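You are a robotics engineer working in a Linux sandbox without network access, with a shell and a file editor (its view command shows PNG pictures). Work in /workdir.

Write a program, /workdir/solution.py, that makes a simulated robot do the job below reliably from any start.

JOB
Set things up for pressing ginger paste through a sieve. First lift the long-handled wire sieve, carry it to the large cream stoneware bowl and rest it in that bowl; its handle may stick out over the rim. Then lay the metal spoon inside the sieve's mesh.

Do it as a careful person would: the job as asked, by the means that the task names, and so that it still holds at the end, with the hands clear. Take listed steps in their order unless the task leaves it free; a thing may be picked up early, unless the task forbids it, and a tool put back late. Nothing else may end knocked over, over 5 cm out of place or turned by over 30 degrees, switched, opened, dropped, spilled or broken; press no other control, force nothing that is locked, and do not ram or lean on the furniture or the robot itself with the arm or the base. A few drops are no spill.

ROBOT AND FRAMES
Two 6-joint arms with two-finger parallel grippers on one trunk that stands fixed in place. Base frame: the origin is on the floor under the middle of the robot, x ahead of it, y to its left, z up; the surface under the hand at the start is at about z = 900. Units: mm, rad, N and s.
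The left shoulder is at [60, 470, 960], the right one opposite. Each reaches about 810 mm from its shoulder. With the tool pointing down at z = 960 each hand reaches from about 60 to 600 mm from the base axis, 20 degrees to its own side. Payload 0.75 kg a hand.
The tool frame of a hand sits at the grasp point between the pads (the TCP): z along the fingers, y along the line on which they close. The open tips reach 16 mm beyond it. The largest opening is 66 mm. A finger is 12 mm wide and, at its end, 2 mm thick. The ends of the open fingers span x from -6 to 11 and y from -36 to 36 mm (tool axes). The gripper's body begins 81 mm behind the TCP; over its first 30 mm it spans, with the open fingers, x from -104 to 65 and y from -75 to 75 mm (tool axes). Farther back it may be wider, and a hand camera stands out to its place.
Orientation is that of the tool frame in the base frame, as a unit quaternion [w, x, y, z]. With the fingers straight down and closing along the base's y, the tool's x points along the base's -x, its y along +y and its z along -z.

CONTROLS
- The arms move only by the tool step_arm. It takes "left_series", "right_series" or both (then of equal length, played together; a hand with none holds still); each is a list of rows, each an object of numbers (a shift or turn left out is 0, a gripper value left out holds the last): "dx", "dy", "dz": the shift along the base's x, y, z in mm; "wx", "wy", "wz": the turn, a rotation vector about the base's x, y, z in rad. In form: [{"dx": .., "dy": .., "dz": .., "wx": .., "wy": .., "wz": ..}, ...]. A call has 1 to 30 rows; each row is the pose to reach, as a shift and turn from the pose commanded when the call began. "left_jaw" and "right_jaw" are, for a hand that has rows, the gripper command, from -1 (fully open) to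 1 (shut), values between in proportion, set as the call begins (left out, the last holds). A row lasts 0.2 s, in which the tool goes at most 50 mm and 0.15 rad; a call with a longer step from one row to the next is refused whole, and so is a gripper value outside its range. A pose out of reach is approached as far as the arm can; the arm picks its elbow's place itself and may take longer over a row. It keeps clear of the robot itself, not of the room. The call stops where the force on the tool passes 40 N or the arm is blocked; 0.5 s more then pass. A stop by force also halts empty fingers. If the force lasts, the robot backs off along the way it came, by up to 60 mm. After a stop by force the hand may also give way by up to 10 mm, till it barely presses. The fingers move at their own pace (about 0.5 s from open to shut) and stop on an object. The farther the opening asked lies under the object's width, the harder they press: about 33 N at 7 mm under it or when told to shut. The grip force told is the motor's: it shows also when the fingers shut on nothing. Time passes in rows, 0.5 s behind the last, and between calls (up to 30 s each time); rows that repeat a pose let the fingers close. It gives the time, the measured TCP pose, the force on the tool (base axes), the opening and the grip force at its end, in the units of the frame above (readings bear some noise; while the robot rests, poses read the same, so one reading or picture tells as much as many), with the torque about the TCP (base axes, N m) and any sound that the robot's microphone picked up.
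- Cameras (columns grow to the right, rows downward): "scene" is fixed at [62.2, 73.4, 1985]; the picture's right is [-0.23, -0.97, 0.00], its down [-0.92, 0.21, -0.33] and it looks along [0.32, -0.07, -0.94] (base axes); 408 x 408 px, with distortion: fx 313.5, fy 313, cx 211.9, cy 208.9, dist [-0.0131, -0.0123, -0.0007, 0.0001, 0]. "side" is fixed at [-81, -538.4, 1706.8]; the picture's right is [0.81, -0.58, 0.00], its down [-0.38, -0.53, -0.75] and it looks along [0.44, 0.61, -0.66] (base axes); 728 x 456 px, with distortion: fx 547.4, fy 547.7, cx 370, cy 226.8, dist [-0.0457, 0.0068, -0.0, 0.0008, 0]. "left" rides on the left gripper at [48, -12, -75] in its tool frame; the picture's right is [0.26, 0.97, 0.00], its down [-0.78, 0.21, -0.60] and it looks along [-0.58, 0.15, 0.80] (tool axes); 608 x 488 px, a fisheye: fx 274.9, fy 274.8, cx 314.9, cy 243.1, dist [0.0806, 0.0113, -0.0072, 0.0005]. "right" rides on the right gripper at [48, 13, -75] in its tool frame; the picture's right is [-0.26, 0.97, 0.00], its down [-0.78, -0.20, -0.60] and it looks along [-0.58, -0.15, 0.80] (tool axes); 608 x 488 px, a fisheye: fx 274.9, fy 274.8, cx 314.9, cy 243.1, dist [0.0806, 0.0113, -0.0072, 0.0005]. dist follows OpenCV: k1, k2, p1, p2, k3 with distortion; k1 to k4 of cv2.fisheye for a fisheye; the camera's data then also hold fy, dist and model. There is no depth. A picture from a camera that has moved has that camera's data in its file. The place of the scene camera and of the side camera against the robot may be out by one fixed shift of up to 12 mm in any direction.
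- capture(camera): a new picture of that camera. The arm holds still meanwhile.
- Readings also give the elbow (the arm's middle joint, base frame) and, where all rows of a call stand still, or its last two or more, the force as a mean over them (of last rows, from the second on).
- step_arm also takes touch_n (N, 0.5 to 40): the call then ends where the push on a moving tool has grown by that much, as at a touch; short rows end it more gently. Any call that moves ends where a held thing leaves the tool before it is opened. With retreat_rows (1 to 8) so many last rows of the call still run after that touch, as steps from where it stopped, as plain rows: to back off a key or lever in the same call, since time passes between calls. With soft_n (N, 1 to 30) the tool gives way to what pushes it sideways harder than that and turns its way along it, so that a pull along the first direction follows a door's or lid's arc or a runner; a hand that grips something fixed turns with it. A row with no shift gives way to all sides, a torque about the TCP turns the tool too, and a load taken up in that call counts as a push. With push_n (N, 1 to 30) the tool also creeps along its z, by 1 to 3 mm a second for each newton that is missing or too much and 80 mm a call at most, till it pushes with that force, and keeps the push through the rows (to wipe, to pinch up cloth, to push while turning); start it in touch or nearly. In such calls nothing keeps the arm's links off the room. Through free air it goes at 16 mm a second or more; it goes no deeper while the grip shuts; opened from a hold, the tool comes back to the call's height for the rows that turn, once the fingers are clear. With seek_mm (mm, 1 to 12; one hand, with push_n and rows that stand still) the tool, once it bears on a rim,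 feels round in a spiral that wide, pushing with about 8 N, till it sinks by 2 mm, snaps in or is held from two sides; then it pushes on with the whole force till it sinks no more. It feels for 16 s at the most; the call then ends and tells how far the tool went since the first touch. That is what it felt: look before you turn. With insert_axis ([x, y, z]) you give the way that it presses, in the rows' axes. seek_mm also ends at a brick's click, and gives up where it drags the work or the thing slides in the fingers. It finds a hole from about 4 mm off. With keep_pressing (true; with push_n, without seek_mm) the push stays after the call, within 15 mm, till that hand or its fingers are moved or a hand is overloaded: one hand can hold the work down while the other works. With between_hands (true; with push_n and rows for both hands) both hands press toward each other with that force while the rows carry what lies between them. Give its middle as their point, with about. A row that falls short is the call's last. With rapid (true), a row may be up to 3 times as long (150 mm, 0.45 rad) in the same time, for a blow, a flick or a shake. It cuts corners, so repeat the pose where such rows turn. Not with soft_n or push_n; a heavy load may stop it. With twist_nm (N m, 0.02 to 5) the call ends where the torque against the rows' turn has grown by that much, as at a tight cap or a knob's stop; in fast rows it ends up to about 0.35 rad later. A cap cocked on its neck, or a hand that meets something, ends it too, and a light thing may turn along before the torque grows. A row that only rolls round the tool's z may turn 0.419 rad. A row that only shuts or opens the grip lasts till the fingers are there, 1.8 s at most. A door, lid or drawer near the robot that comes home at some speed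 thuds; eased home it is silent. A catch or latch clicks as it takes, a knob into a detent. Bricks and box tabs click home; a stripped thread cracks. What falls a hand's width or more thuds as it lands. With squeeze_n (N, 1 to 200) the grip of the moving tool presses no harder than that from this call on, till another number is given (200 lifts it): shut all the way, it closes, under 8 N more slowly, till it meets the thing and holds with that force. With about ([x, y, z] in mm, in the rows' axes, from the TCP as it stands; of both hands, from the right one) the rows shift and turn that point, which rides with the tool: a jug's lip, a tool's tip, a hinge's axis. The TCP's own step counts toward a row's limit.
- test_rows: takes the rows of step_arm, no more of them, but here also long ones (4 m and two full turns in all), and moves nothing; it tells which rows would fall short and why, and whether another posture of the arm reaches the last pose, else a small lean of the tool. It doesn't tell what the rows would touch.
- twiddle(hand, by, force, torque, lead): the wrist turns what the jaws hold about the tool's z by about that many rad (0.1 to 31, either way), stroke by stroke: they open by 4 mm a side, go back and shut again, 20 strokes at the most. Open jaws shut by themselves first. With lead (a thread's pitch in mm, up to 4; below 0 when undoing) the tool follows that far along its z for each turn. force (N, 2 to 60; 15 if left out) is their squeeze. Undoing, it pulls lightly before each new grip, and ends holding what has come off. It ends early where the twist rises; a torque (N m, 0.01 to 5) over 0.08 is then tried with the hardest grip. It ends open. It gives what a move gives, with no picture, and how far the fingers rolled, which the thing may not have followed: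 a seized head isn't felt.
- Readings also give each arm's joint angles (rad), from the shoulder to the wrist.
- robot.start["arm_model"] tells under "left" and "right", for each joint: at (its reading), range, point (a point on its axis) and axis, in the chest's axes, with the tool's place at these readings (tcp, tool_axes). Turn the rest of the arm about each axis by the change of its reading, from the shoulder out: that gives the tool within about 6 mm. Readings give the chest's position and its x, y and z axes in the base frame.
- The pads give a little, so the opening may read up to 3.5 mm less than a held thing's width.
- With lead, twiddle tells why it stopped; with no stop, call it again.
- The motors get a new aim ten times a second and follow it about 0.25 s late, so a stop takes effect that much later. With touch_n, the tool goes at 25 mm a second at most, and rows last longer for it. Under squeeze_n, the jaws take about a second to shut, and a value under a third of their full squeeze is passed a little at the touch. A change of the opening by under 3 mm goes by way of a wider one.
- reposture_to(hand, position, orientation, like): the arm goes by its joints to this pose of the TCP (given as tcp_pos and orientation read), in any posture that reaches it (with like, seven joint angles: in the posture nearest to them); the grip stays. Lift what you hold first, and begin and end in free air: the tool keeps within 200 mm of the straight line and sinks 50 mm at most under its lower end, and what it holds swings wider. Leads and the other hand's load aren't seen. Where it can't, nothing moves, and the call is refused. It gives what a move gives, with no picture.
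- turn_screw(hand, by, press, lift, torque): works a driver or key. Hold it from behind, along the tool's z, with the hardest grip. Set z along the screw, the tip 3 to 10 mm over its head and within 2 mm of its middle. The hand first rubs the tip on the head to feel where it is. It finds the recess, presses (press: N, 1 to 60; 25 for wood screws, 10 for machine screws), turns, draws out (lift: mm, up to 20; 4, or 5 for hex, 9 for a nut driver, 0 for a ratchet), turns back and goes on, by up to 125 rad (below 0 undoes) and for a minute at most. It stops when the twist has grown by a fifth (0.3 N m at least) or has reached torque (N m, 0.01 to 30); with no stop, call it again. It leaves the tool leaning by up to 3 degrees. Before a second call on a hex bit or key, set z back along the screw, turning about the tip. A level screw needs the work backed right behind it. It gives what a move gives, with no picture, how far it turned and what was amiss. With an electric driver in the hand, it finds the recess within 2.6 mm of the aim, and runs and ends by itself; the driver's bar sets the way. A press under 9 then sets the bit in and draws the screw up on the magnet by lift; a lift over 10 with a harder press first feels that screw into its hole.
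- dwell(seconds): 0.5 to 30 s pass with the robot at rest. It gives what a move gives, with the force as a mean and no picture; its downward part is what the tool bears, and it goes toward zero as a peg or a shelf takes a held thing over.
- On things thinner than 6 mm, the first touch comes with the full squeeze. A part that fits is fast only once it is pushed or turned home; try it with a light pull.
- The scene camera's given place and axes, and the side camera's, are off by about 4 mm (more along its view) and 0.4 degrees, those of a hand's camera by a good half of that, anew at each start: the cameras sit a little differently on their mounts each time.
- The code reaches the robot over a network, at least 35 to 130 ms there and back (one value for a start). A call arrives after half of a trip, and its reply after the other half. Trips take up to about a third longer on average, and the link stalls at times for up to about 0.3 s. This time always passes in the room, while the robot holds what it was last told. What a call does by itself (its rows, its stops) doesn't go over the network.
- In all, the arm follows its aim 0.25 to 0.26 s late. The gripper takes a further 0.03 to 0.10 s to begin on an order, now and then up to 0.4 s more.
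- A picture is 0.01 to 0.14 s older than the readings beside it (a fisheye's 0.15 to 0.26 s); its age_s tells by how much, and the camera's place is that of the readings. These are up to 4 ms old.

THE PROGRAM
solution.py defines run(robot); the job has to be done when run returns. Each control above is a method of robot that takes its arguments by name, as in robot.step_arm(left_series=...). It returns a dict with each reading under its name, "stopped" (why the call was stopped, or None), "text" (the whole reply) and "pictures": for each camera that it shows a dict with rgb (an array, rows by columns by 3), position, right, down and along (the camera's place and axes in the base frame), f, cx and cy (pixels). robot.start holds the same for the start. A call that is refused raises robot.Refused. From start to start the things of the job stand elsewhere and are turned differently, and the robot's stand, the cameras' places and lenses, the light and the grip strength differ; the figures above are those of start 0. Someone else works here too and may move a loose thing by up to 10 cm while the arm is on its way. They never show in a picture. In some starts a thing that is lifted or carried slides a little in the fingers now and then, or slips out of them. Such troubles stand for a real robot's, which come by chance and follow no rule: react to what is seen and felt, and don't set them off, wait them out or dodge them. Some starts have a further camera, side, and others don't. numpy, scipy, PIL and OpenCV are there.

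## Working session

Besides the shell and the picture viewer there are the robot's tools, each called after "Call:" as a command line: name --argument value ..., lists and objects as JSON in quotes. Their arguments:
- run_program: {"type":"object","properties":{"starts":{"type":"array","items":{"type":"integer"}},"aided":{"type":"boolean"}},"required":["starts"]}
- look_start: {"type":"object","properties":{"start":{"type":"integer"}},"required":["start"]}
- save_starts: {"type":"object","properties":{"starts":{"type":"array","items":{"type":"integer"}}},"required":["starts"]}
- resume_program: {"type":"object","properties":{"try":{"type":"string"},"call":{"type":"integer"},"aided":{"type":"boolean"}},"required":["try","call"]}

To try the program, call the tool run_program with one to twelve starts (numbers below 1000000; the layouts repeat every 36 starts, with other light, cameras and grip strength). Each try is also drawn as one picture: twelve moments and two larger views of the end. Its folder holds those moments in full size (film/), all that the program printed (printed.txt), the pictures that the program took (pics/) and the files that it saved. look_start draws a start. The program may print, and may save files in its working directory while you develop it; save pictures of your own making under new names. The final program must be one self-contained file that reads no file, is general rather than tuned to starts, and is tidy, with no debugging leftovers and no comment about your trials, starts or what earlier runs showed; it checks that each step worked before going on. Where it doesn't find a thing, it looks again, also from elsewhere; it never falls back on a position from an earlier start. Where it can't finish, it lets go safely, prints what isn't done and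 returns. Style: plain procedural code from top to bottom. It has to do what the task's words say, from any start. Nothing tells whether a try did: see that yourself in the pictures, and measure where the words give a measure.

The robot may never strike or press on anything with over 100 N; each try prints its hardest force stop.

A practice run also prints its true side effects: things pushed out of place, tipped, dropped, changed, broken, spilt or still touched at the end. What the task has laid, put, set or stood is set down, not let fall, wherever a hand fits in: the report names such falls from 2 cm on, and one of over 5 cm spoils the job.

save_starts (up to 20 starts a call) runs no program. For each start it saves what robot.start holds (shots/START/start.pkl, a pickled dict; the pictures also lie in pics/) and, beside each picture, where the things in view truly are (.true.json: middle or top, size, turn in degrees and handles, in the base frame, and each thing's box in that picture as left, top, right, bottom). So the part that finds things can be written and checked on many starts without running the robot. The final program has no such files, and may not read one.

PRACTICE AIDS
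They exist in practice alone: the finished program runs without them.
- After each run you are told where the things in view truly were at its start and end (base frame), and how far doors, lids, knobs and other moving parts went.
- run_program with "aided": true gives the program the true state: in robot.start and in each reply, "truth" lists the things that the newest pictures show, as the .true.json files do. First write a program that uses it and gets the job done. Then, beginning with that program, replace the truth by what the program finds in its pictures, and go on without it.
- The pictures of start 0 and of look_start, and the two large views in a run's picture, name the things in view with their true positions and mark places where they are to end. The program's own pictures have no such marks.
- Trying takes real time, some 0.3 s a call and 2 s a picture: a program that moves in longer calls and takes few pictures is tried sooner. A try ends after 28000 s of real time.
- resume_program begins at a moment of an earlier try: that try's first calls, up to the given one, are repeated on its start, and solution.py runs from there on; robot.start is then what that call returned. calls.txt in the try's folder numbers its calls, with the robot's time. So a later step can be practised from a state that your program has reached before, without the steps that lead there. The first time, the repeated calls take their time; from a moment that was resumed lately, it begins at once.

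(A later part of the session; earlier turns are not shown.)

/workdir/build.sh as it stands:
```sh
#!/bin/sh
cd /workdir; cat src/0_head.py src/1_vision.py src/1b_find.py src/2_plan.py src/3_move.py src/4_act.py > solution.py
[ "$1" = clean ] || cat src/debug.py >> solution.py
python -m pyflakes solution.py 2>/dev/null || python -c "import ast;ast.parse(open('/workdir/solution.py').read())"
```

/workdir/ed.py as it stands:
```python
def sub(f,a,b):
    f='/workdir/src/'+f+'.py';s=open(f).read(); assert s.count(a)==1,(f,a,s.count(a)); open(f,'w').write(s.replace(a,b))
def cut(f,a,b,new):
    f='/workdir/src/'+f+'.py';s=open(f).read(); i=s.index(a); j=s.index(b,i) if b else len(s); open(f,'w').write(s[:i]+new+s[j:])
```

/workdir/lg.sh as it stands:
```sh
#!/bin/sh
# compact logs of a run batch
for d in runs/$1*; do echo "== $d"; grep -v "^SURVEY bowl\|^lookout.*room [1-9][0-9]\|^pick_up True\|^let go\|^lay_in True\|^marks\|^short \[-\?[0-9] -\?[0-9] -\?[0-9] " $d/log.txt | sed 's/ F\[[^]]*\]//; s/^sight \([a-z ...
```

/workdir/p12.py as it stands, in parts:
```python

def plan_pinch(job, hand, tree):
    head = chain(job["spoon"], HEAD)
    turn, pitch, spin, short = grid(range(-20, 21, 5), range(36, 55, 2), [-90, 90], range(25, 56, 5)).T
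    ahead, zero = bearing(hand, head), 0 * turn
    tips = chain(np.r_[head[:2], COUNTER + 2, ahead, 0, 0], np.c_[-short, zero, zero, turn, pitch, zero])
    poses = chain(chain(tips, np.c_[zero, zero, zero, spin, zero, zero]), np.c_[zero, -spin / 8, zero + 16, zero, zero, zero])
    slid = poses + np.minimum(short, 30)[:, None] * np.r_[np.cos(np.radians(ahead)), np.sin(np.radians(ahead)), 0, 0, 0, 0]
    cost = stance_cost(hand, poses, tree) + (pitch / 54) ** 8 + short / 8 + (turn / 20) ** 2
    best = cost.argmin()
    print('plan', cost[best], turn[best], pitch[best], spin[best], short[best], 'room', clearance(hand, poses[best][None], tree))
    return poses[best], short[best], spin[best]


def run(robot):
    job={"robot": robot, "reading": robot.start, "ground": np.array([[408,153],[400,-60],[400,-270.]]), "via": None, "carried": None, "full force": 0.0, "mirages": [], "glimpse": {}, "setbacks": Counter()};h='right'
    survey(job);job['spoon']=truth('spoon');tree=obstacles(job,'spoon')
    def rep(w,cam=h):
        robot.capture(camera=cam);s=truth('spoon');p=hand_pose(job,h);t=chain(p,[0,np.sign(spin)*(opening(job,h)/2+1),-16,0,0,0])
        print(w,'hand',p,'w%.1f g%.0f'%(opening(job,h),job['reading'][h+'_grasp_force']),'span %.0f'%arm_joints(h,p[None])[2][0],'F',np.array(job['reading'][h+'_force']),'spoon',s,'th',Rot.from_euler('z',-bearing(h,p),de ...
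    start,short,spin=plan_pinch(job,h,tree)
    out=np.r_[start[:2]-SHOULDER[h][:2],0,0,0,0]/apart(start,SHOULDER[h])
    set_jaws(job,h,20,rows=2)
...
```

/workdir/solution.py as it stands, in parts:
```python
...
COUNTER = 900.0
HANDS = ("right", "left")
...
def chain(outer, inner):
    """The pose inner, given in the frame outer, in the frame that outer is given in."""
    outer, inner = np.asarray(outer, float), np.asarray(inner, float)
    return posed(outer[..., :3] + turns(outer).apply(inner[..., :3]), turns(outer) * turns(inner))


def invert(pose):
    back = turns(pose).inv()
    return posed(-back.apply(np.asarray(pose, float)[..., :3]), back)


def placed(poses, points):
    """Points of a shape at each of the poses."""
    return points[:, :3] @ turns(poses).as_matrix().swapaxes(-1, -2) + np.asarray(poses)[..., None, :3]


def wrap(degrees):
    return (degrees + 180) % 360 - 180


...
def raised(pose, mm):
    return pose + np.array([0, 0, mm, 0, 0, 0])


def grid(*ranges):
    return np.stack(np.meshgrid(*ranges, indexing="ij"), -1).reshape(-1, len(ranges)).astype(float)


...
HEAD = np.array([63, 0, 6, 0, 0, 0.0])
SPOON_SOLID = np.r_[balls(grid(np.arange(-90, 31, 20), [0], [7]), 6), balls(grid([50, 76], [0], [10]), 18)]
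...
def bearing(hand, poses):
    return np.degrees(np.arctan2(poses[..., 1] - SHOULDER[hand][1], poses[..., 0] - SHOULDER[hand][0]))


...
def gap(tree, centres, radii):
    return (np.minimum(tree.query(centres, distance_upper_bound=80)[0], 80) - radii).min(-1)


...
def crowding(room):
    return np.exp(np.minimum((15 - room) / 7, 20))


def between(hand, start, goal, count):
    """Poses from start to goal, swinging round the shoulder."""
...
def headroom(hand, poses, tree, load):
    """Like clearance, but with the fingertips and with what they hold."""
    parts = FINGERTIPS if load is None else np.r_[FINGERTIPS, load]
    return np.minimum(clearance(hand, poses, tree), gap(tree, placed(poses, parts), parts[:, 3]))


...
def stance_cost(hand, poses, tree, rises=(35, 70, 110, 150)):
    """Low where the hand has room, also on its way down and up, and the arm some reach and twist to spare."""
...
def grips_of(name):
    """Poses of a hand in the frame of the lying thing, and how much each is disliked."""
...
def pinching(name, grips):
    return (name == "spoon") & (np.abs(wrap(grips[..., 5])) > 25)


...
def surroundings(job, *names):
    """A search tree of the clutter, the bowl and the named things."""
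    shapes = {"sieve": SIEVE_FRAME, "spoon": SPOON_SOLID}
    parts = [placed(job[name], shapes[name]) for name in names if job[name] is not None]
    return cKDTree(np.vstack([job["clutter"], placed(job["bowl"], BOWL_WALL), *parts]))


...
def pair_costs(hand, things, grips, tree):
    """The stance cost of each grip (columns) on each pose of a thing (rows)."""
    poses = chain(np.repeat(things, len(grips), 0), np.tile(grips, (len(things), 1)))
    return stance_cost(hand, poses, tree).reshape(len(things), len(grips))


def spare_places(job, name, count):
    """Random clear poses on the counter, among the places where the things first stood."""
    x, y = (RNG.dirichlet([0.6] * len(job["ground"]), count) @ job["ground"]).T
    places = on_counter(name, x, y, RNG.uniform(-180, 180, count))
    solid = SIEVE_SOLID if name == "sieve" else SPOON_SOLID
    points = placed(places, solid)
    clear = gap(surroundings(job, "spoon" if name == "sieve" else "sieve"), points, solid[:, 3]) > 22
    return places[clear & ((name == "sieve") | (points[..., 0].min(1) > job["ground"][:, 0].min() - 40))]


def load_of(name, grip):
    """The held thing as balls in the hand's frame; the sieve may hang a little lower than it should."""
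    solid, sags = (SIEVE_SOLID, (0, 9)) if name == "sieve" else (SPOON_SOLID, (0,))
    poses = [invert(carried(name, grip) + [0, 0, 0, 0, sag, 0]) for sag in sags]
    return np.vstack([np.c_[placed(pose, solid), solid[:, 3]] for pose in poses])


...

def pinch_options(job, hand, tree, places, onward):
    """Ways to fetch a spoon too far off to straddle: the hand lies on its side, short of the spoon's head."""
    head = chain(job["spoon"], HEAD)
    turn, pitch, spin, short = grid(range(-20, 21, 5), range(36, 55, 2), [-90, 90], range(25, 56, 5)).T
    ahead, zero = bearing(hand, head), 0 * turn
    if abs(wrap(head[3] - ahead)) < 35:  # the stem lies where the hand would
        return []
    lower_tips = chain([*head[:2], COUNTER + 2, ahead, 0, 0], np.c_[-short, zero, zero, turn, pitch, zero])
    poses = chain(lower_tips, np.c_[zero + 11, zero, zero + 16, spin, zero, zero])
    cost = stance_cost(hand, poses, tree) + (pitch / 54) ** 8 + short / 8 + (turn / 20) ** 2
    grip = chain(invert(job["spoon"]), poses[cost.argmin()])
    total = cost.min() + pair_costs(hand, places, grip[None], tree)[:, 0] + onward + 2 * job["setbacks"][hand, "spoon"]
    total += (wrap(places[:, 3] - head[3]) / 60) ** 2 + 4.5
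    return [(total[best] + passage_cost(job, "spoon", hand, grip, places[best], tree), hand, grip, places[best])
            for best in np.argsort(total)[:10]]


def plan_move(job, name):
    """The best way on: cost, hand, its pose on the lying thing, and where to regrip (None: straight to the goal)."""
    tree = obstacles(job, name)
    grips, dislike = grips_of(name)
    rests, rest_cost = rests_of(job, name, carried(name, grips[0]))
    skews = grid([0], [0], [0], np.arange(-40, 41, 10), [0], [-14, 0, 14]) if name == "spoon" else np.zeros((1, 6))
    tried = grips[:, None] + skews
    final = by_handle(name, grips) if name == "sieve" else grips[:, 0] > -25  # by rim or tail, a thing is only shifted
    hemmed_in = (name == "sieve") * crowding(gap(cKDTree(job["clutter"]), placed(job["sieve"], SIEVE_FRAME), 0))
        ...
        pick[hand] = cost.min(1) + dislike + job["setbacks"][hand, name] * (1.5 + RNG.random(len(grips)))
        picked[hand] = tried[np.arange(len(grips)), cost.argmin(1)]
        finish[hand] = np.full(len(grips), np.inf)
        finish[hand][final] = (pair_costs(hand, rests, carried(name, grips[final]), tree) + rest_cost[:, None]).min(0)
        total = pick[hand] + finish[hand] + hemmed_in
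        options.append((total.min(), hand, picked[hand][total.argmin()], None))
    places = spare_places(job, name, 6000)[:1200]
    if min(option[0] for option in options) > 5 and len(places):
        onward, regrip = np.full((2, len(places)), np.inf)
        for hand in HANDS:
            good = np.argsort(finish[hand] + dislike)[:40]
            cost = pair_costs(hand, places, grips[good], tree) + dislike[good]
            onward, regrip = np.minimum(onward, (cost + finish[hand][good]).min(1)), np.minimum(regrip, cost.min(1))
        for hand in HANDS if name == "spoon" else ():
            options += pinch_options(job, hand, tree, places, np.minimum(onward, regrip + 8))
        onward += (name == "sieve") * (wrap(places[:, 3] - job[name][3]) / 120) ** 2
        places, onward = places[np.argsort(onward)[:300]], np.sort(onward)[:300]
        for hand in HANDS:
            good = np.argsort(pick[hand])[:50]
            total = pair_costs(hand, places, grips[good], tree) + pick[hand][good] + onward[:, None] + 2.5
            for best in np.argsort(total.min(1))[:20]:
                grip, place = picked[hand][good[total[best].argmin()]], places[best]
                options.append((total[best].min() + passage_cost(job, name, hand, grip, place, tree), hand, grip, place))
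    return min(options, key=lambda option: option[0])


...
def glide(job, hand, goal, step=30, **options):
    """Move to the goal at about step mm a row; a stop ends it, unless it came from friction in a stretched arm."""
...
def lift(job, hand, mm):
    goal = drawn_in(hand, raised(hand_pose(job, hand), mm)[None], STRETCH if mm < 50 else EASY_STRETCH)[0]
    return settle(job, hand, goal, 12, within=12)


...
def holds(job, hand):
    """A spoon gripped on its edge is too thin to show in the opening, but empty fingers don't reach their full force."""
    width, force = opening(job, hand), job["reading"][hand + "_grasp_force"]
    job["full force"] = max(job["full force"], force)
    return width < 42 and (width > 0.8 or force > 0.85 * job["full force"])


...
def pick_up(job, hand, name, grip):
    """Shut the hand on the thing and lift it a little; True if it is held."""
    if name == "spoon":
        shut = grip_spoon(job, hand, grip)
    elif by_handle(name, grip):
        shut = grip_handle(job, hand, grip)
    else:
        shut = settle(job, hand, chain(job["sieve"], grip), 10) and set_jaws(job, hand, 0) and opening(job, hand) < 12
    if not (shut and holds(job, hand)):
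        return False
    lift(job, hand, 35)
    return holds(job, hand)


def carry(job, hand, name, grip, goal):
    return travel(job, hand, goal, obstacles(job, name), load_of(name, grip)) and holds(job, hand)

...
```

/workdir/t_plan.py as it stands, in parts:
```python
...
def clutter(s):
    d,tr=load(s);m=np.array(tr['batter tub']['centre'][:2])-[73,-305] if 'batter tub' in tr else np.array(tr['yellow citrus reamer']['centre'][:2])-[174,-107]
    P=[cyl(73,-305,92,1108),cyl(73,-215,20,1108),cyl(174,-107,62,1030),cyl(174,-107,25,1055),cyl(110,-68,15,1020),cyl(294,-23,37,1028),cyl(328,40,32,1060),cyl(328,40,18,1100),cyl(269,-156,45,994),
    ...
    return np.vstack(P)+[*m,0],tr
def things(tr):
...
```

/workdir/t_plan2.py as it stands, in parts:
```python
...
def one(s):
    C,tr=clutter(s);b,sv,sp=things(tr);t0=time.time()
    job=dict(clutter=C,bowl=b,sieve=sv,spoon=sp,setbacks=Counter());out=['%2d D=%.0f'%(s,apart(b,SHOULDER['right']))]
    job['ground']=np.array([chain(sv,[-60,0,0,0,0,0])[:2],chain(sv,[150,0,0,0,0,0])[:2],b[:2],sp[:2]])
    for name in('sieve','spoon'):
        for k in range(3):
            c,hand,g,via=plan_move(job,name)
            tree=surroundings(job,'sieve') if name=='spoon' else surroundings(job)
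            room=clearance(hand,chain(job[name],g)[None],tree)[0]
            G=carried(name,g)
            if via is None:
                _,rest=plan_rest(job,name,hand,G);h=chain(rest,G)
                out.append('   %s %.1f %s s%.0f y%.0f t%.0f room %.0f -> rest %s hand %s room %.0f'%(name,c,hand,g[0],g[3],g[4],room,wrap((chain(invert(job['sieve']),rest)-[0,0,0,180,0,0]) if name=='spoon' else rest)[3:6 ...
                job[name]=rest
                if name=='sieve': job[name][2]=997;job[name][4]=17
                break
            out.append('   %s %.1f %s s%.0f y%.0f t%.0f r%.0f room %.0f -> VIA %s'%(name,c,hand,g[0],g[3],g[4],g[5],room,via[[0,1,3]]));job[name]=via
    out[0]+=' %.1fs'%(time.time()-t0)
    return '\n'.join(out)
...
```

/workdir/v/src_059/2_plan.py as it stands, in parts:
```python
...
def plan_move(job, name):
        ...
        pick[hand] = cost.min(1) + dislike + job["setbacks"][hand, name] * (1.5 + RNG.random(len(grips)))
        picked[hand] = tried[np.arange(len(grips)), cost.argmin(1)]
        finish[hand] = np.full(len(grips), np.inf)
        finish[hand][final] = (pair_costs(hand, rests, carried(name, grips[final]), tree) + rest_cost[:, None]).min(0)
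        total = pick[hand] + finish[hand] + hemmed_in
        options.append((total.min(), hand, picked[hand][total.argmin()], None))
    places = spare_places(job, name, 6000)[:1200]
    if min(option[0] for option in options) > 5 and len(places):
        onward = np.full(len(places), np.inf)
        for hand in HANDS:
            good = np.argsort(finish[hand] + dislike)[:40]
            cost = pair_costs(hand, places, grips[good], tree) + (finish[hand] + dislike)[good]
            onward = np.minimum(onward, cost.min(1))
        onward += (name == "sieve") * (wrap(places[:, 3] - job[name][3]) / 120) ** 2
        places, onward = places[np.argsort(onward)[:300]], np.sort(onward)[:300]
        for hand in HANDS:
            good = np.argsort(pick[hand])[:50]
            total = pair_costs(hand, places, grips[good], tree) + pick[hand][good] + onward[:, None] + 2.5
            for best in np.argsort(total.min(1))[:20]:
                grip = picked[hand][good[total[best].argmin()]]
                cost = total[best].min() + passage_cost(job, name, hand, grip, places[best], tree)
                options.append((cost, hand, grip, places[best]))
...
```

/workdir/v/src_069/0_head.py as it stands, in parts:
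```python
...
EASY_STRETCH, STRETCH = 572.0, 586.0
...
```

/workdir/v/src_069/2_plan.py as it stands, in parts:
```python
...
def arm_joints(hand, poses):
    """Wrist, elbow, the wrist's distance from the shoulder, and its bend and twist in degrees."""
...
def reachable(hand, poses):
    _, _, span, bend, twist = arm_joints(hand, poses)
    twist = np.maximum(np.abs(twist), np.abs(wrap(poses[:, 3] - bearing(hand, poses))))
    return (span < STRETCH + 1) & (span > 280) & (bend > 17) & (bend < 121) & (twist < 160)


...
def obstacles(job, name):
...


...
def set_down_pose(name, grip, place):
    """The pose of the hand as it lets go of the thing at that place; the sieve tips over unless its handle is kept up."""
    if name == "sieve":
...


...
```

View /workdir/v/b.png

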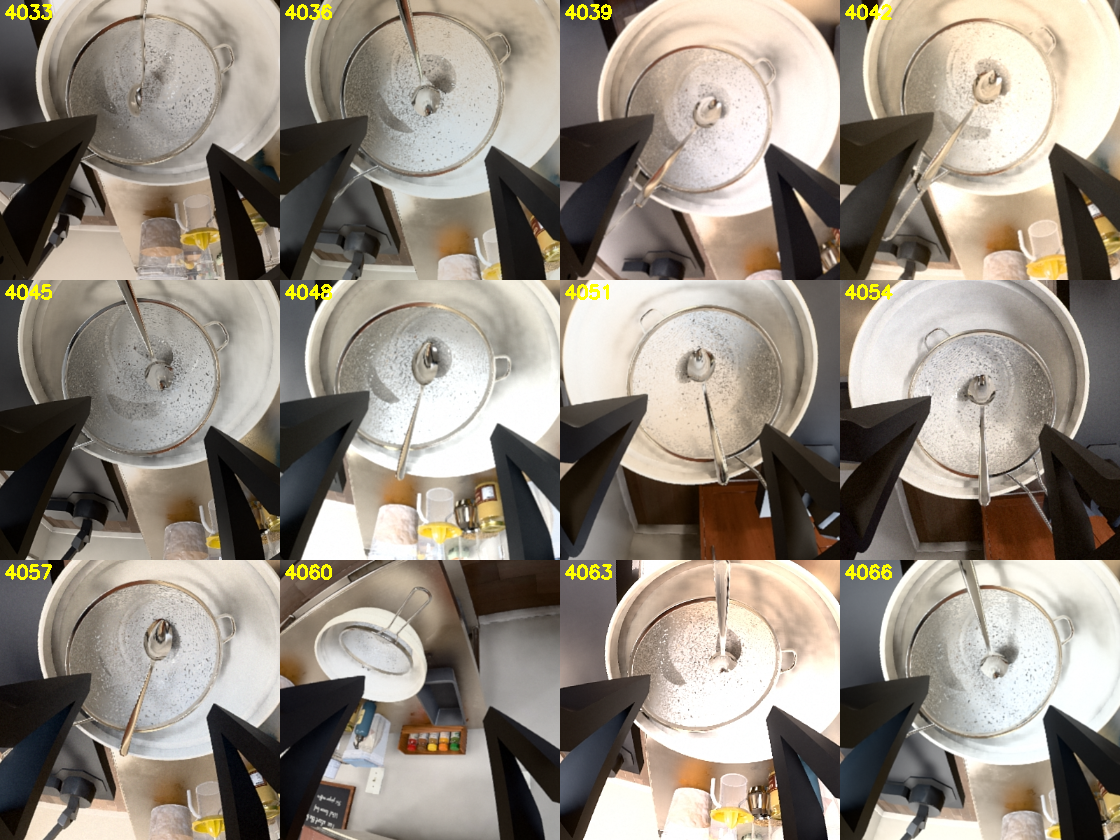

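View /workdir/runs/069_start4060/film.png

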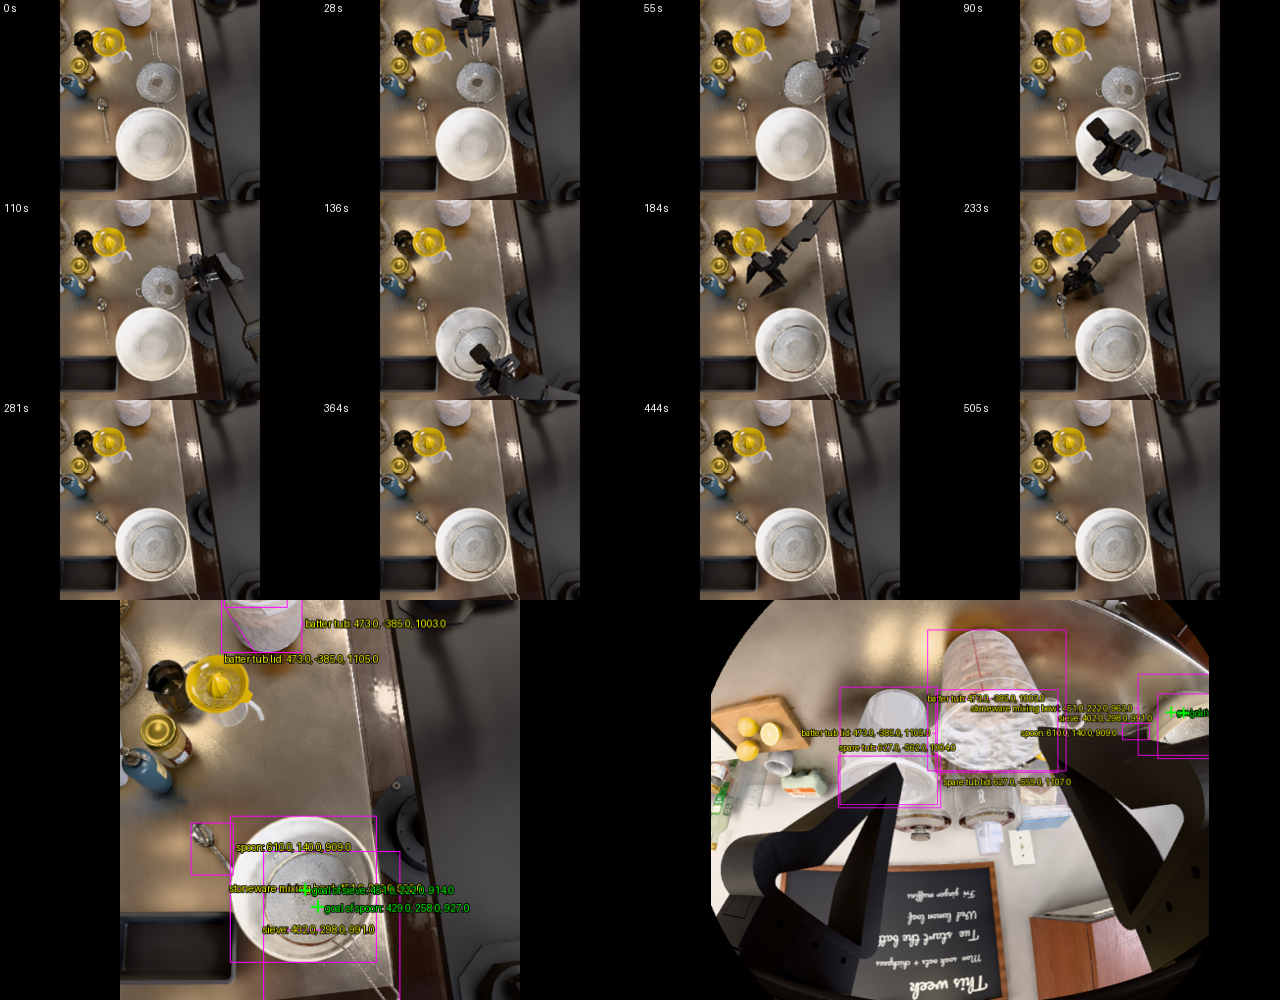

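View /workdir/runs/069_start4054/film.png

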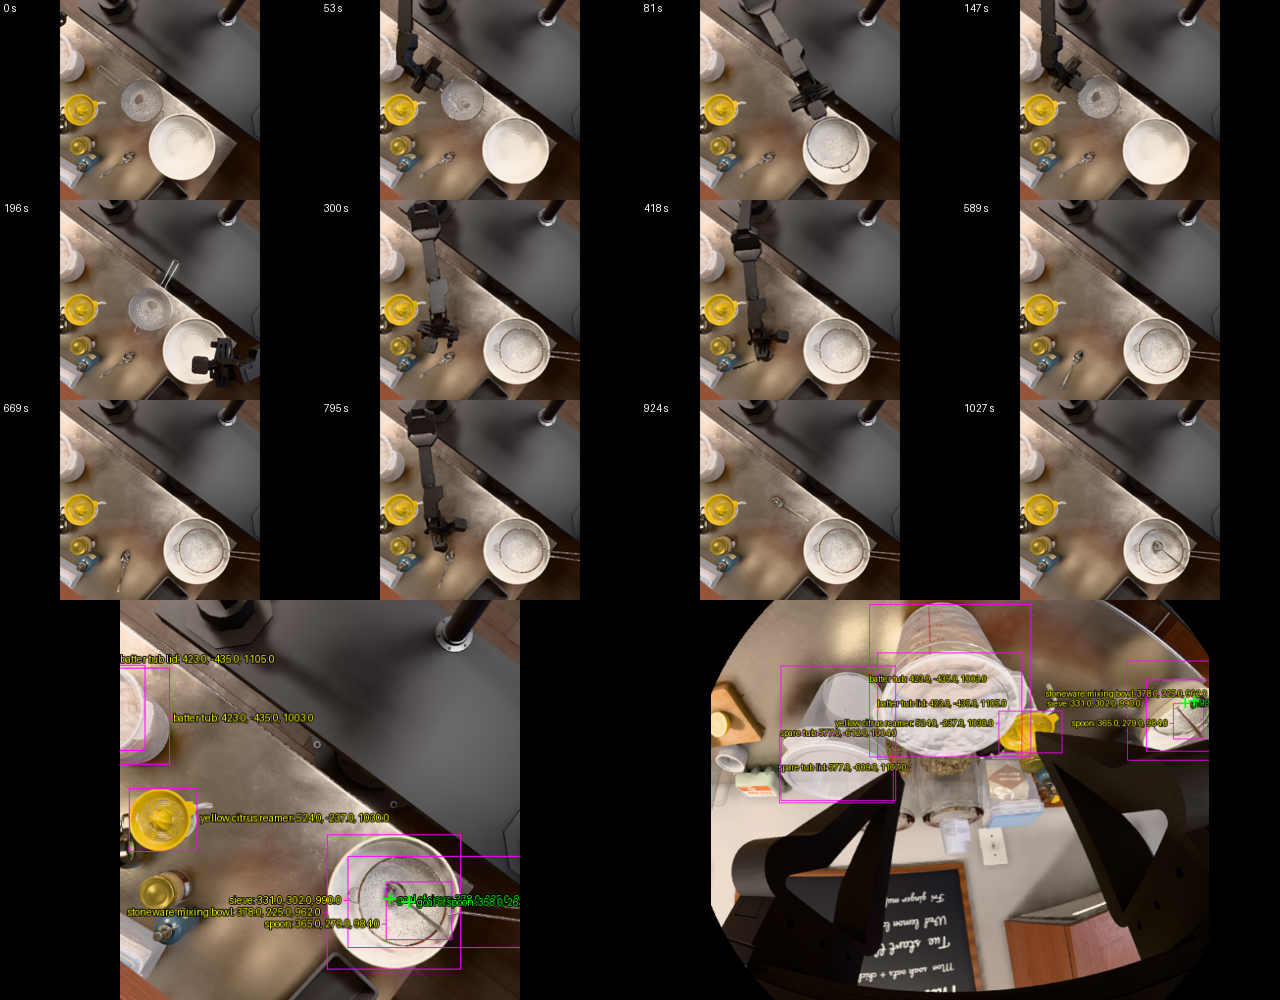

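```bash
cd /workdir; cat > e_tmp.py <<'EOF'
from ed import *
cut('2_plan','def pinch_options(','def plan_move(job, name):','''def plan_pinch(job, hand, tree):
    """A way to pull in a spoon too far off to straddle: the hand lies on its side and pinches the wall of the head."""
    head = chain(job["spoon"], HEAD)
    turn, pitch, spin, short = grid(range(-20, 21, 5), range(36, 55, 2), [-90, 90], range(25, 56, 5)).T
    ahead, zero = bearing(hand, head), 0 * turn
    lower_tips = chain([*head[:2], COUNTER + 2, ahead, 0, 0], np.c_[-short, zero, zero, turn, pitch, zero])
    poses = chain(lower_tips, np.c_[zero + 11, zero, zero + 16, spin, zero, zero])
    cost = stance_cost(hand, poses, tree) + (pitch / 54) ** 8 + short / 8 + (turn / 20) ** 2
    cost += 1000 * (abs(wrap(head[3] - ahead)) < 35)  # the stem lies where the hand would
    start = poses[cost.argmin()]
    grip = chain(invert(job["spoon"]), start)
    pull, aside = grid(range(80, 181, 20), range(-60, 61, 20)).T
    shifts = np.c_[Rot.from_euler("z", ahead, degrees=True).apply(np.c_[-pull, aside, 0 * pull]), np.zeros((len(pull), 3))]
    room = [headroom(hand, between(hand, start, start + shift, 6), tree, load_of("spoon", grip)).min() for shift in shifts]
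    places, (grips, dislike) = job["spoon"] + shifts, grips_of("spoon")
    total = crowding(np.array(room) - 10) + pair_costs(hand, places, grip[None], tree)[:, 0] + (aside / 60) ** 2
    total += (pair_costs(hand, places, grips, tree) + dislike).min(1) + 1000 * ~on_ground(job, places)
    return cost.min() + total.min() + 7 + job["setbacks"][hand, "spoon"], hand, grip, places[total.argmin()]


''')
sub('2_plan','''        onward, regrip = np.full((2, len(places)), np.inf)
        for hand in HANDS:
            good = np.argsort(finish[hand] + dislike)[:40]
            cost = pair_costs(hand, places, grips[good], tree) + dislike[good]
            onward, regrip = np.minimum(onward, (cost + finish[hand][good]).min(1)), np.minimum(regrip, cost.min(1))
        for hand in HANDS if name == "spoon" else ():
            options += pinch_options(job, hand, tree, places, np.minimum(onward, regrip + 8))
''','''        onward = np.full(len(places), np.inf)
        for hand in HANDS:
            good = np.argsort(finish[hand] + dislike)[:40]
            cost = pair_costs(hand, places, grips[good], tree) + (finish[hand] + dislike)[good]
            onward = np.minimum(onward, cost.min(1))
''')
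sub('2_plan','''    return min(options, key=lambda option: option[0])''','''    if name == "spoon" and min(pick[hand].min() for hand in HANDS) > 3:
        options += [plan_pinch(job, hand, tree) for hand in HANDS]
    return min(options, key=lambda option: option[0])''')
sub('2_plan','''def spare_places(job, name, count):''','''def on_ground(job, spoons):
    """Whether a spoon in these poses keeps well behind the counter's front edge."""
    return placed(spoons, SPOON_SOLID)[..., 0].min(1) > job["ground"][:, 0].min() - 40


def spare_places(job, name, count):''')
sub('2_plan','''    points = placed(places, solid)
    clear = gap(surroundings(job, "spoon" if name == "sieve" else "sieve"), points, solid[:, 3]) > 22
    return places[clear & ((name == "sieve") | (points[..., 0].min(1) > job["ground"][:, 0].min() - 40))]''',
'''    clear = gap(surroundings(job, "spoon" if name == "sieve" else "sieve"), placed(places, solid), solid[:, 3]) > 22
    return places[clear & ((name == "sieve") | on_ground(job, places))]''')
sub('4_act','''    lift(job, hand, 35)
    return holds(job, hand)


def carry(job, hand, name, grip, goal):
''','''    lift(job, hand, 15 if pinching(name, grip) else 35)
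    return holds(job, hand)


def carry(job, hand, name, grip, goal):
    if pinching(name, grip):  # too weak a hold for a way through the air
        return glide(job, hand, raised(goal, -12), 12) and holds(job, hand)
''')
EOF
python e_tmp.py; ./build.sh clean; awk 'length>125' solution.py; sed -i 's/for k in range(3)/for k in range(4)/' t_plan2.py; OMP_NUM_THREADS=1 timeout 200 python t_plan2.py "[15,22,28,14]"; cp v/sol_clean_069.py solution.py
```

```text
15 D=714 24.2s
   sieve 2.8 right s116 y180 t22 room 33 -> rest [-130.   22.    0.] hand [1028.   50.   22.   -0.] room 21
   spoon 18.8 right s72 y175 t0 r52 room 36 -> VIA [547. -71. 155.]
   spoon 4.9 right s10 y180 t24 r14 room 38 -> VIA [ 410. -103.  -66.]
   spoon 1.3 left s0 y0 t36 room 29 -> rest [-10. -20.   4.] hand [998.  38.  -1.  -0.] room 38
22 D=725 15.4s
   sieve 4.4 right s116 y180 t22 room 33 -> rest [-135.   19.    0.] hand [1023.   45.   24.    0.] room 15
   spoon 11.0 right s20 y220 t52 r14 room 27 -> VIA [ 353.  -98. -111.]
   spoon 0.9 left s10 y10 t36 room 37 -> rest [  0. -28.   0.] hand [993.  45.  -9.   0.] room 38
28 D=793 15.0s
   sieve 4.9 right s116 y180 t22 r0 room 33 -> VIA [ 412.  -10. -176.]
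   sieve 0.8 left s116 y180 t22 room 38 -> rest [125.  31.   0.] hand [1044.  -55.   12.    0.] room 38
   spoon 68.8 left s20 y40 t36 room -2 -> rest [  0. -28.   0.] hand [986. -55.  -9.   0.] room 38
14 D=707 17.5s
   sieve 2.5 right s116 y180 t22 room 33 -> rest [-140.   22.    0.] hand [1028.   40.   21.    0.] room 21
   spoon 19.5 right s10 y10 t48 r14 room 38 -> VIA [ 426. -127.  -62.]
   spoon 5.6 left s-12 y-20 t36 room 14 -> rest [-20. -20.   7.] hand [1005.   17.    0.    0.] room 31
```

```bash
cd /workdir; cat > t_tmp.py <<'EOF'
from t_plan import *
for s in (28,15,22,14):
    C,tr=clutter(s);b,sv,sp=things(tr)
    job=dict(clutter=C,bowl=b,sieve=np.r_[b[:2]+[-8,13],997,125,17,0],spoon=sp,setbacks=Counter())
    job['ground']=np.array([chain(sv,[-60,0,0,0,0,0])[:2],chain(sv,[150,0,0,0,0,0])[:2],b[:2],sp[:2]])
    tree=obstacles(job,'spoon');hand='right'
    c,_,grip,via=plan_pinch(job,hand,tree);start=chain(sp,grip);ahead=bearing(hand,chain(sp,HEAD));print(s,c,start,via)
    if s!=28: continue
    grips,dislike=grips_of('spoon')
    for pull in (40,60,80,120,160,200):
        o=[]
        for aside in (-90,-60,-30,0,30):
            sh=np.r_[Rot.from_euler('z',ahead,degrees=True).apply([-pull,aside,0]),0,0,0];p=(sp+sh)[None]
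            o.append('%3.0f/%3.0f/%3.0f'%(headroom(hand,between(hand,start,start+sh,6),tree,load_of('spoon',grip)).min(),min(999,pair_costs(hand,p,grip[None],tree)[0,0]),min(999,(pair_costs(hand,p,grips,tree)+dislike).min())))
        print(pull,' | '.join(o))
EOF
OMP_NUM_THREADS=1 python t_tmp.py
```

```text
28 970330443.8199061 [614.  16. 920. 126.  -0. -54.] [473.  11. 900. -87.   0.   0.]
40 -26/786/999 | -19/315/999 |  -9/100/999 |  16/  2/999 |  38/  0/999
60 -200/999/999 | -200/999/999 | -200/999/999 | -200/999/999 | -200/999/999
80 -200/999/999 | -200/999/999 | -200/999/999 | -200/999/999 | -200/999/999
120 -200/999/999 | -200/999/999 | -200/999/999 | -200/999/999 | -200/999/128
160 -200/999/545 | -200/999/388 | -200/999/ 98 | -200/999/  5 | -200/999/  1
200 -200/999/334 | -200/999/ 11 | -200/999/  5 | -200/999/  3 | -200/999/  1
15 18.831355267901213 [568.  32. 921. -30.   0.  52.] [547. -71. 900. 155.   0.   0.]
22 28.58029132806562 [560.   8. 921. -46.   0.  44.] [513. -30. 900. 163.   0.   0.]
14 970331443.7395813 [678. -63. 920. 118.  -0. -54.] [ 542. -118.  900.    5.    0.    0.]
```

```bash
cd /workdir; cat > e_tmp.py <<'EOF'
from ed import *
sub('2_plan','''    return (span < STRETCH + 1) & (span > 280) & (bend > 17) & (bend < 121) & (twist < 160)''',
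'''    pulling = (poses[:, 2] < COUNTER + 45) & (np.abs(wrap(poses[:, 5])) > 35)  # on its side, the wrist may straighten
    return (span < STRETCH + 1) & (span > 280) & ((bend > 17) | pulling) & (bend < 121) & (twist < 160)''')
sub('2_plan','range(80, 181, 20), range(-60, 61, 20)','range(80, 201, 20), range(-60, 61, 20)')
EOF
python e_tmp.py; OMP_NUM_THREADS=1 python t_tmp.py
```

```text
28 280.8058332287839 [614.  16. 920. 126.  -0. -54.] [528. -21. 900. -87.   0.   0.]
40 -26/786/999 | -19/315/999 |  -9/100/999 |  16/  2/999 |  38/  0/999
60 -26/620/999 | -23/534/999 | -11/ 96/999 |   7/  6/999 |  33/  0/999
80 -25/333/999 | -24/491/999 | -10/113/999 |   3/999/999 |  19/  1/999
120 -26/619/999 | -27/779/999 | -12/140/999 |  -9/104/999 |   5/999/128
160 -200/999/545 | -25/220/388 | -12/138/ 98 |  -6/999/  5 |   1/999/  1
200 -200/127/334 | -26/ 60/ 11 | -14/999/  5 |  -8/999/  3 |  -2/999/  1
15 16.125171623632607 [568.  32. 921. -30.   0.  52.] [ 504. -113.  900.  155.    0.    0.]
22 21.856487774212912 [560.   8. 921. -46.   0.  44.] [484. -58. 900. 163.   0.   0.]
14 1015.6262427033602 [678. -63. 920. 118.  -0. -54.] [575. -96. 900.   5.   0.   0.]
```

```bash
cd /workdir; cat > e_tmp.py <<'EOF'
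from ed import *
cut('2_plan','    pull, aside = grid(range(80, 201','def plan_move(job, name):','''    pull, aside, swing = grid(range(80, 181, 20), range(-60, 61, 20), range(-45, 46, 15)).T
    ends, load = chain([*start[:3], ahead, 0, 0], np.c_[-pull, aside, np.zeros((len(pull), 4))]), load_of("spoon", grip)
    ends[:, 3:] = start[3:] + swing[:, None] * [1, 0, 0]
    room = headroom(hand, np.vstack([between(hand, start, end, 6) for end in ends]), tree, load).reshape(-1, 6).min(1)
    places, (grips, dislike) = chain(ends, invert(grip)), grips_of("spoon")
    total = crowding(room - 10) + stance_cost(hand, ends, tree) + (aside / 60) ** 2 + (swing / 45) ** 2
    total += (pair_costs(hand, places, grips, tree) + dislike).min(1) + 1000 * ~on_ground(job, places)
    return cost.min() + total.min() + 7 + job["setbacks"][hand, "spoon"], hand, grip, places[total.argmin()]


''')
EOF
python e_tmp.py; cat > t_tmp.py <<'EOF'
from t_plan import *
for s in (28,15,22,14):
    C,tr=clutter(s);b,sv,sp=things(tr)
    job=dict(clutter=C,bowl=b,sieve=np.r_[b[:2]+[-8,13],997,125,17,0],spoon=sp,setbacks=Counter())
    job['ground']=np.array([chain(sv,[-60,0,0,0,0,0])[:2],chain(sv,[150,0,0,0,0,0])[:2],b[:2],sp[:2]])
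    tree=obstacles(job,'spoon');hand='right';t=time.time()
    c,_,grip,via=plan_pinch(job,hand,tree);start=chain(sp,grip);end=set_down_pose('spoon',grip,via);P=between(hand,start,end,6)
    print(s,'%.1f'%c,start,end,via,headroom(hand,P,tree,load_of('spoon',grip)),arm_joints(hand,P)[3],'%.1fs'%(time.time()-t))
EOF
OMP_NUM_THREADS=1 python t_tmp.py;  OMP_NUM_THREADS=1 timeout 200 python t_plan2.py "[15,28]"
```

```text
28 14.2 [614.  16. 920. 126.  -0. -54.] [454. -44. 920.  96.  -0. -54.] [ 514.   17.  900. -117.   -0.    0.] [37. 38. 37. 38. 38. 38.] [25. 26. 29. 34. 40. 45.] 0.8s
15 15.0 [568.  32. 921. -30.   0.  52.] [440. -95. 921.  -0.   0.  52.] [ 510.  -59.  900. -175.   -0.    0.] [38. 38. 38. 28. 26. 26.] [31. 33. 36. 40. 44. 48.] 1.2s
22 17.7 [560.   8. 921. -46.   0.  44.] [403. -59. 921.  -1.   0.  44.] [ 459.   -1.  900. -152.   -0.    0.] [38. 31. 25. 20. 19. 20.] [30. 29. 30. 33. 37. 42.] 1.6s
14 1014.7 [678. -63. 920. 118.  -0. -54.] [ 550. -123.  920.  103.   -0.  -54.] [ 518. -103.  900.  -10.   -0.    0.] [37. 32. 31. 31. 33. 29.] [24. 21. 20. 21. 23. 25.] 1.9s
15 D=714 27.2s
   sieve 2.8 right s116 y180 t22 room 33 -> rest [-130.   22.    0.] hand [1028.   50.   22.   -0.] room 21
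   spoon 15.0 right s72 y175 t0 r52 room 36 -> VIA [ 510.  -59. -175.]
   spoon 4.7 right s10 y190 t24 r0 room 25 -> VIA [ 410. -103.  -66.]
   spoon 1.3 left s0 y0 t36 room 29 -> rest [-10. -20.   4.] hand [998.  38.  -1.  -0.] room 38
28 D=793 29.8s
   sieve 4.9 right s116 y180 t22 r0 room 33 -> VIA [ 421.  -15. -179.]
   sieve 0.8 left s116 y180 t22 room 38 -> rest [125.  31.   0.] hand [1044.  -55.   12.    0.] room 38
   spoon 14.2 right s82 y-147 t-0 r-54 room 36 -> VIA [ 514.   17. -117.]
   spoon 3.5 right s10 y180 t32 r0 room 38 -> VIA [403. -25. -93.]
   spoon 0.5 left s10 y0 t24 room 38 -> rest [  0. -28.   0.] hand [993. -55. -21.  -0.] room 38
```

```bash
cd /workdir; cat > e_tmp.py <<'EOF'
from ed import *
sub('2_plan','''    pulling = (poses[:, 2] < COUNTER + 45) & (np.abs(wrap(poses[:, 5])) > 35)  # on its side, the wrist may straighten
    return (span < STRETCH + 1) & (span > 280) & ((bend > 17) | pulling) & (bend < 121) & (twist < 160)''',
'''    return (span < STRETCH + 1) & (span > 280) & (bend > 17) & (bend < 121) & (twist < 160)''')
EOF
python e_tmp.py; OMP_NUM_THREADS=1 python t_tmp.py | cut -c1-100; ./build.sh; diff -r v/src_069 src | grep -c '^[<>]'
```

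```text
28 14.2 [614.  16. 920. 126.  -0. -54.] [454. -44. 920.  96.  -0. -54.] [ 514.   17.  900. -117.   -
15 15.0 [568.  32. 921. -30.   0.  52.] [440. -95. 921.  -0.   0.  52.] [ 510.  -59.  900. -175.   -
22 17.7 [560.   8. 921. -46.   0.  44.] [403. -59. 921.  -1.   0.  44.] [ 459.   -1.  900. -152.   -
14 1014.7 [678. -63. 920. 118.  -0. -54.] [ 550. -123.  920.  103.   -0.  -54.] [ 518. -103.  900.  
46
```

Call:
run_program --starts '[4060,123]' --aided true

```text
start 4060: the program ran to its end; ended at 438 s after 235 calls; force stops 0; side effects: none; picture: runs/070_start4060/film.png
truly, at the start (base frame, mm): sieve middle [400.0, -80.0, 946.0], turned -90.0 degrees; stoneware mixing bowl middle [450.0, 220.0, 962.0], turned -90.0 degrees; spoon middle [635.0, 99.0, 909.0], turned -87.0 degrees; batter tub lid middle [473.0, -385.0, 1105.0], turned -90.0 degrees; batter tub middle [473.0, -385.0, 1003.0], turned -90.0 degrees; spare tub lid middle [627.0, -559.0, 1107.0], turned -90.0 degrees; spare tub middle [627.0, -562.0, 1004.0], turned -90.0 degrees; yellow citrus reamer middle [574.0, -187.0, 1030.0], turned -90.0 degrees; juicer cup middle [566.0, -186.0, 961.0], turned -90.0 degrees
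truly, at the end (base frame, mm): sieve middle [398.0, 294.0, 991.0], turned 124.0 degrees; stoneware mixing bowl middle [451.0, 221.0, 962.0], turned -92.0 degrees; spoon middle [420.0, 273.0, 985.0], turned -69.0 degrees; batter tub lid middle [473.0, -385.0, 1105.0], turned -90.0 degrees; batter tub middle [473.0, -385.0, 1003.0], turned -90.0 degrees; spare tub lid middle [627.0, -559.0, 1107.0], turned -90.0 degrees; spare tub middle [627.0, -562.0, 1004.0], turned -90.0 degrees
truly, parts that move: hand soap pump slides from 0 (shut) to 12 (open) mm: -0 at the start, -0 to -0 on the way, -0 at the end; front lid clip turns from 0 (shut) to 110 (open) degrees: 0 at the start, 0 to 0 on the way, 0 at the end; right lid clip turns from 0 (shut) to 110 (open) degrees: 0 at the start, 0 to 0 on the way, 0 at the end; left lid clip turns from 0 (shut) to 110 (open) degrees: 0 at the start, 0 to 0 on the way, 0 at the end
Done: the sieve rests in the bowl and the spoon lies in its mesh.

start 123: the program ran to its end; ended at 371 s after 194 calls; force stops 0; side effects: none; picture: runs/070_start123/film.png
truly, at the start (base frame, mm): sieve middle [400.0, -180.0, 946.0], turned -90.0 degrees; stoneware mixing bowl middle [408.0, 153.0, 962.0], turned 91.0 degrees; spoon middle [646.0, 28.0, 909.0], turned 155.0 degrees; batter tub lid middle [473.0, -485.0, 1105.0], turned -90.0 degrees; batter tub middle [473.0, -485.0, 1003.0], turned -90.0 degrees; yellow citrus reamer middle [574.0, -287.0, 1030.0], turned -90.0 degrees; spare tub lid middle [627.0, -659.0, 1107.0], turned -90.0 degrees; juicer cup middle [566.0, -286.0, 961.0], turned -90.0 degrees; spare tub middle [627.0, -662.0, 1004.0], turned -90.0 degrees
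truly, at the end (base frame, mm): sieve middle [348.0, 85.0, 991.0], turned -134.0 degrees; stoneware mixing bowl middle [408.0, 152.0, 962.0], turned 92.0 degrees; spoon middle [360.0, 116.0, 985.0], turned 19.0 degrees; batter tub lid middle [473.0, -485.0, 1105.0], turned -90.0 degrees; batter tub middle [473.0, -485.0, 1003.0], turned -90.0 degrees; spare tub lid middle [627.0, -659.0, 1107.0], turned -90.0 degrees; yellow citrus reamer middle [574.0, -287.0, 1030.0], turned -90.0 degrees
truly, parts that move: hand soap pump slides from 0 (shut) to 12 (open) mm: -0 at the start, -0 to -0 on the way, -0 at the end; front lid clip turns from 0 (shut) to 110 (open) degrees: 0 at the start, 0 to 0 on the way, 0 at the end; left lid clip turns from 0 (shut) to 110 (open) degrees: 0 at the start, 0 to 0 on the way, 0 at the end
Done: the sieve rests in the bowl and the spoon lies in its mesh.
```

```bash
cd /workdir; ./lg.sh 070 "==\|PLAN\|slid\|touch.* r \|shut\|STOP\|SOUND\|END\|in mesh"; ./build.sh clean; awk 'length>125' solution.py; rm -rf v/src_071; cp -r src v/src_071; cp solution.py v/sol_clean_071.py; grep -n "open(\|truth\|debug\|print" solution.py; python - <<'EOF'
import ast,re
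s=open('/workdir/solution.py').read();t=ast.parse(s)
names=[n.name for n in t.body if isinstance(n,ast.FunctionDef)]+[x.id for n in t.body if isinstance(n,ast.Assign) for g in n.targets for x in ast.walk(g) if isinstance(x,ast.Name)]
print('unused',[n for n in names if len(re.findall(r'\b'+n+r'\b',s))<2])
EOF
grep -n "#" solution.py | cut -c1-170
```

```text
== runs/070_start123
PLAN sieve cost 3.1 right [116 0 -7 180 25 0] via None
touch True t76 r [327 63 1043 45 25 1] w22.5 g10 dz 13
PLAN spoon cost 15.5 right [72 29 21 176 -0 52] via [512 -70 900 168 -0 -0]
touch True t144 r [559 40 915 -31 -0 53] w19.4 g0 dz -6
slid True t146 r [579 58 915 -31 0 53] w19.6 g0 spoon [650 33 900 152 -2 17]
slid True t148 r [580 59 915 -31 0 53] w19.4 g0 spoon [651 34 900 152 -2 17]
shut t153 r [580 60 913 -31 0 53] w3.2 g33
slid True t156 r [554 39 910 -31 -0 51] w3.2 g32 spoon [629 22 910 153 -11 13]
touch True t170 r [415 -73 913 -17 -0 52] w3.2 g33 dz -8
slid True t177 r [407 -90 919 -16 -1 52] w25.4 g0 spoon [494 -75 900 167 0 4]
PLAN spoon cost 5.0 right [0 0 16 190 16 0] via [409 -95 900 -65 0 0]
touch True t225 r [495 -76 919 -4 17 0] w42.1 g1 dz 3
shut t229 r [498 -78 918 -5 17 0] w5.0 g33
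touch True t247 r [404 -90 916 115 17 -2] w1.3 g33 dz -0
PLAN spoon cost 1.9 left [10 0 16 20 36 0] via None
shut t319 l [411 -108 921 -69 38 1] w4.9 g33
in mesh 0.31 sieve 0.38 pic 192
END sieve [396 137 997 -134 17 2] spoon [360 116 976 19 -54 51] bowl [408 152]
== runs/070_start4060
PLAN sieve cost 4.6 right [116 0 -7 180 22 0] via [407 -9 980 -172 -6 0]
PLAN sieve cost 0.8 left [116 0 -7 180 22 0] via None
PLAN spoon cost 14.8 right [81 -26 20 -149 0 -54] via [518 17 900 -116 -0 0]
touch True t220 r [617 -3 917 125 0 -55] w20.1 g0 dz -3
slid True t222 r [636 15 916 125 0 -55] w20.1 g0 spoon [639 102 900 -86 -2 14]
slid True t224 r [638 17 917 126 0 -55] w20.1 g0 spoon [640 104 900 -84 -2 14]
shut t229 r [638 17 917 126 1 -55] w1.0 g29
slid True t231 r [615 -6 914 125 1 -54] w1.0 g28 spoon [627 85 914 -84 -9 19]
touch True t246 r [457 -60 918 96 2 -55] w1.0 g28 dz -2
slid True t253 r [443 -66 921 96 1 -55] w23.1 g0 spoon [511 13 900 -118 -2 17]
PLAN spoon cost 3.7 right [10 0 16 180 32 0] via [409 -31 900 -69 0 0]
touch True t305 r [509 -0 915 62 32 -0] w41.6 g0 dz -1
shut t310 r [507 4 915 62 33 -0] w5.0 g28
touch True t326 r [405 -49 918 111 32 -0] w5.3 g28 dz 2
PLAN spoon cost 0.6 left [10 0 16 0 24 0] via None
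shut t384 l [412 -52 917 -64 25 0] w3.6 g28
in mesh 0.50 sieve 0.56 pic 233
END sieve [438 235 997 124 17 -1] spoon [420 273 976 -69 -53 52] bowl [451 221]
1209:                print("Done: the sieve rests in the bowl and the spoon lies in its mesh.")
1224:    print("Not done:", "the spoon is not in the sieve;" if placed_sieve else "sieve and spoon are not in place;", trouble)
unused ['run']
17:# From shoulder to wrist; beyond the easy stretch, joint friction can pass for a push.
26:# Poses and shapes
77:# Seeing
223:# What things look like
244:CLUTTER = {  # colour range, model, solid shape, span of the turns to try
264:# The sieve stands on its mesh, or has tipped onto its handle, or the handle hangs over the counter's edge.
290:# Finding things in the whole room
329:    return pose, score + 0.07  # the bowl's own rim leaves less calm round it
407:# Planning
414:ARM_RADII = np.array([22, 22, 22, 22, 22, 22, 24, 34, 42, 42, 38, 34, 34, 34])  # from the wrist toward the shoulder
415:LEANING = 45.0  # angle of the hand to the sieve at which the end of the handle bears on the hand
416:HANDLE_ASIDE = {"right": 180, "left": 125}  # yaw of a handle laid by that hand at which the left arm can reach past it
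604:        drop = job["bowl"][2] + 15 - chain(rests, grip)[:, 2]  # what the mesh has yet to go when the fingers meet the rim
607:    rests = spoon_across(job["sieve"], side, slope, 0)  # far round from the handle the rim is low, and the stem slides out
678:    cost += 1000 * (abs(wrap(head[3] - ahead)) < 35)  # the stem lies where the hand would
698:    final = by_handle(name, grips) if name == "sieve" else grips[:, 0] > -25  # by rim or tail, a thing is only shifted
739:# Moving
849:# Looking
1011:# Handling
1099:    for _ in range(2 * pinch):  # the lower finger slides under the rim of the head, at the full stretch of the arm
1123:    if pinching(name, grip):  # too weak a hold for a way through the air
1166:        if name == "spoon":  # hanging head down, it touches early and has to turn in an eased grip
```

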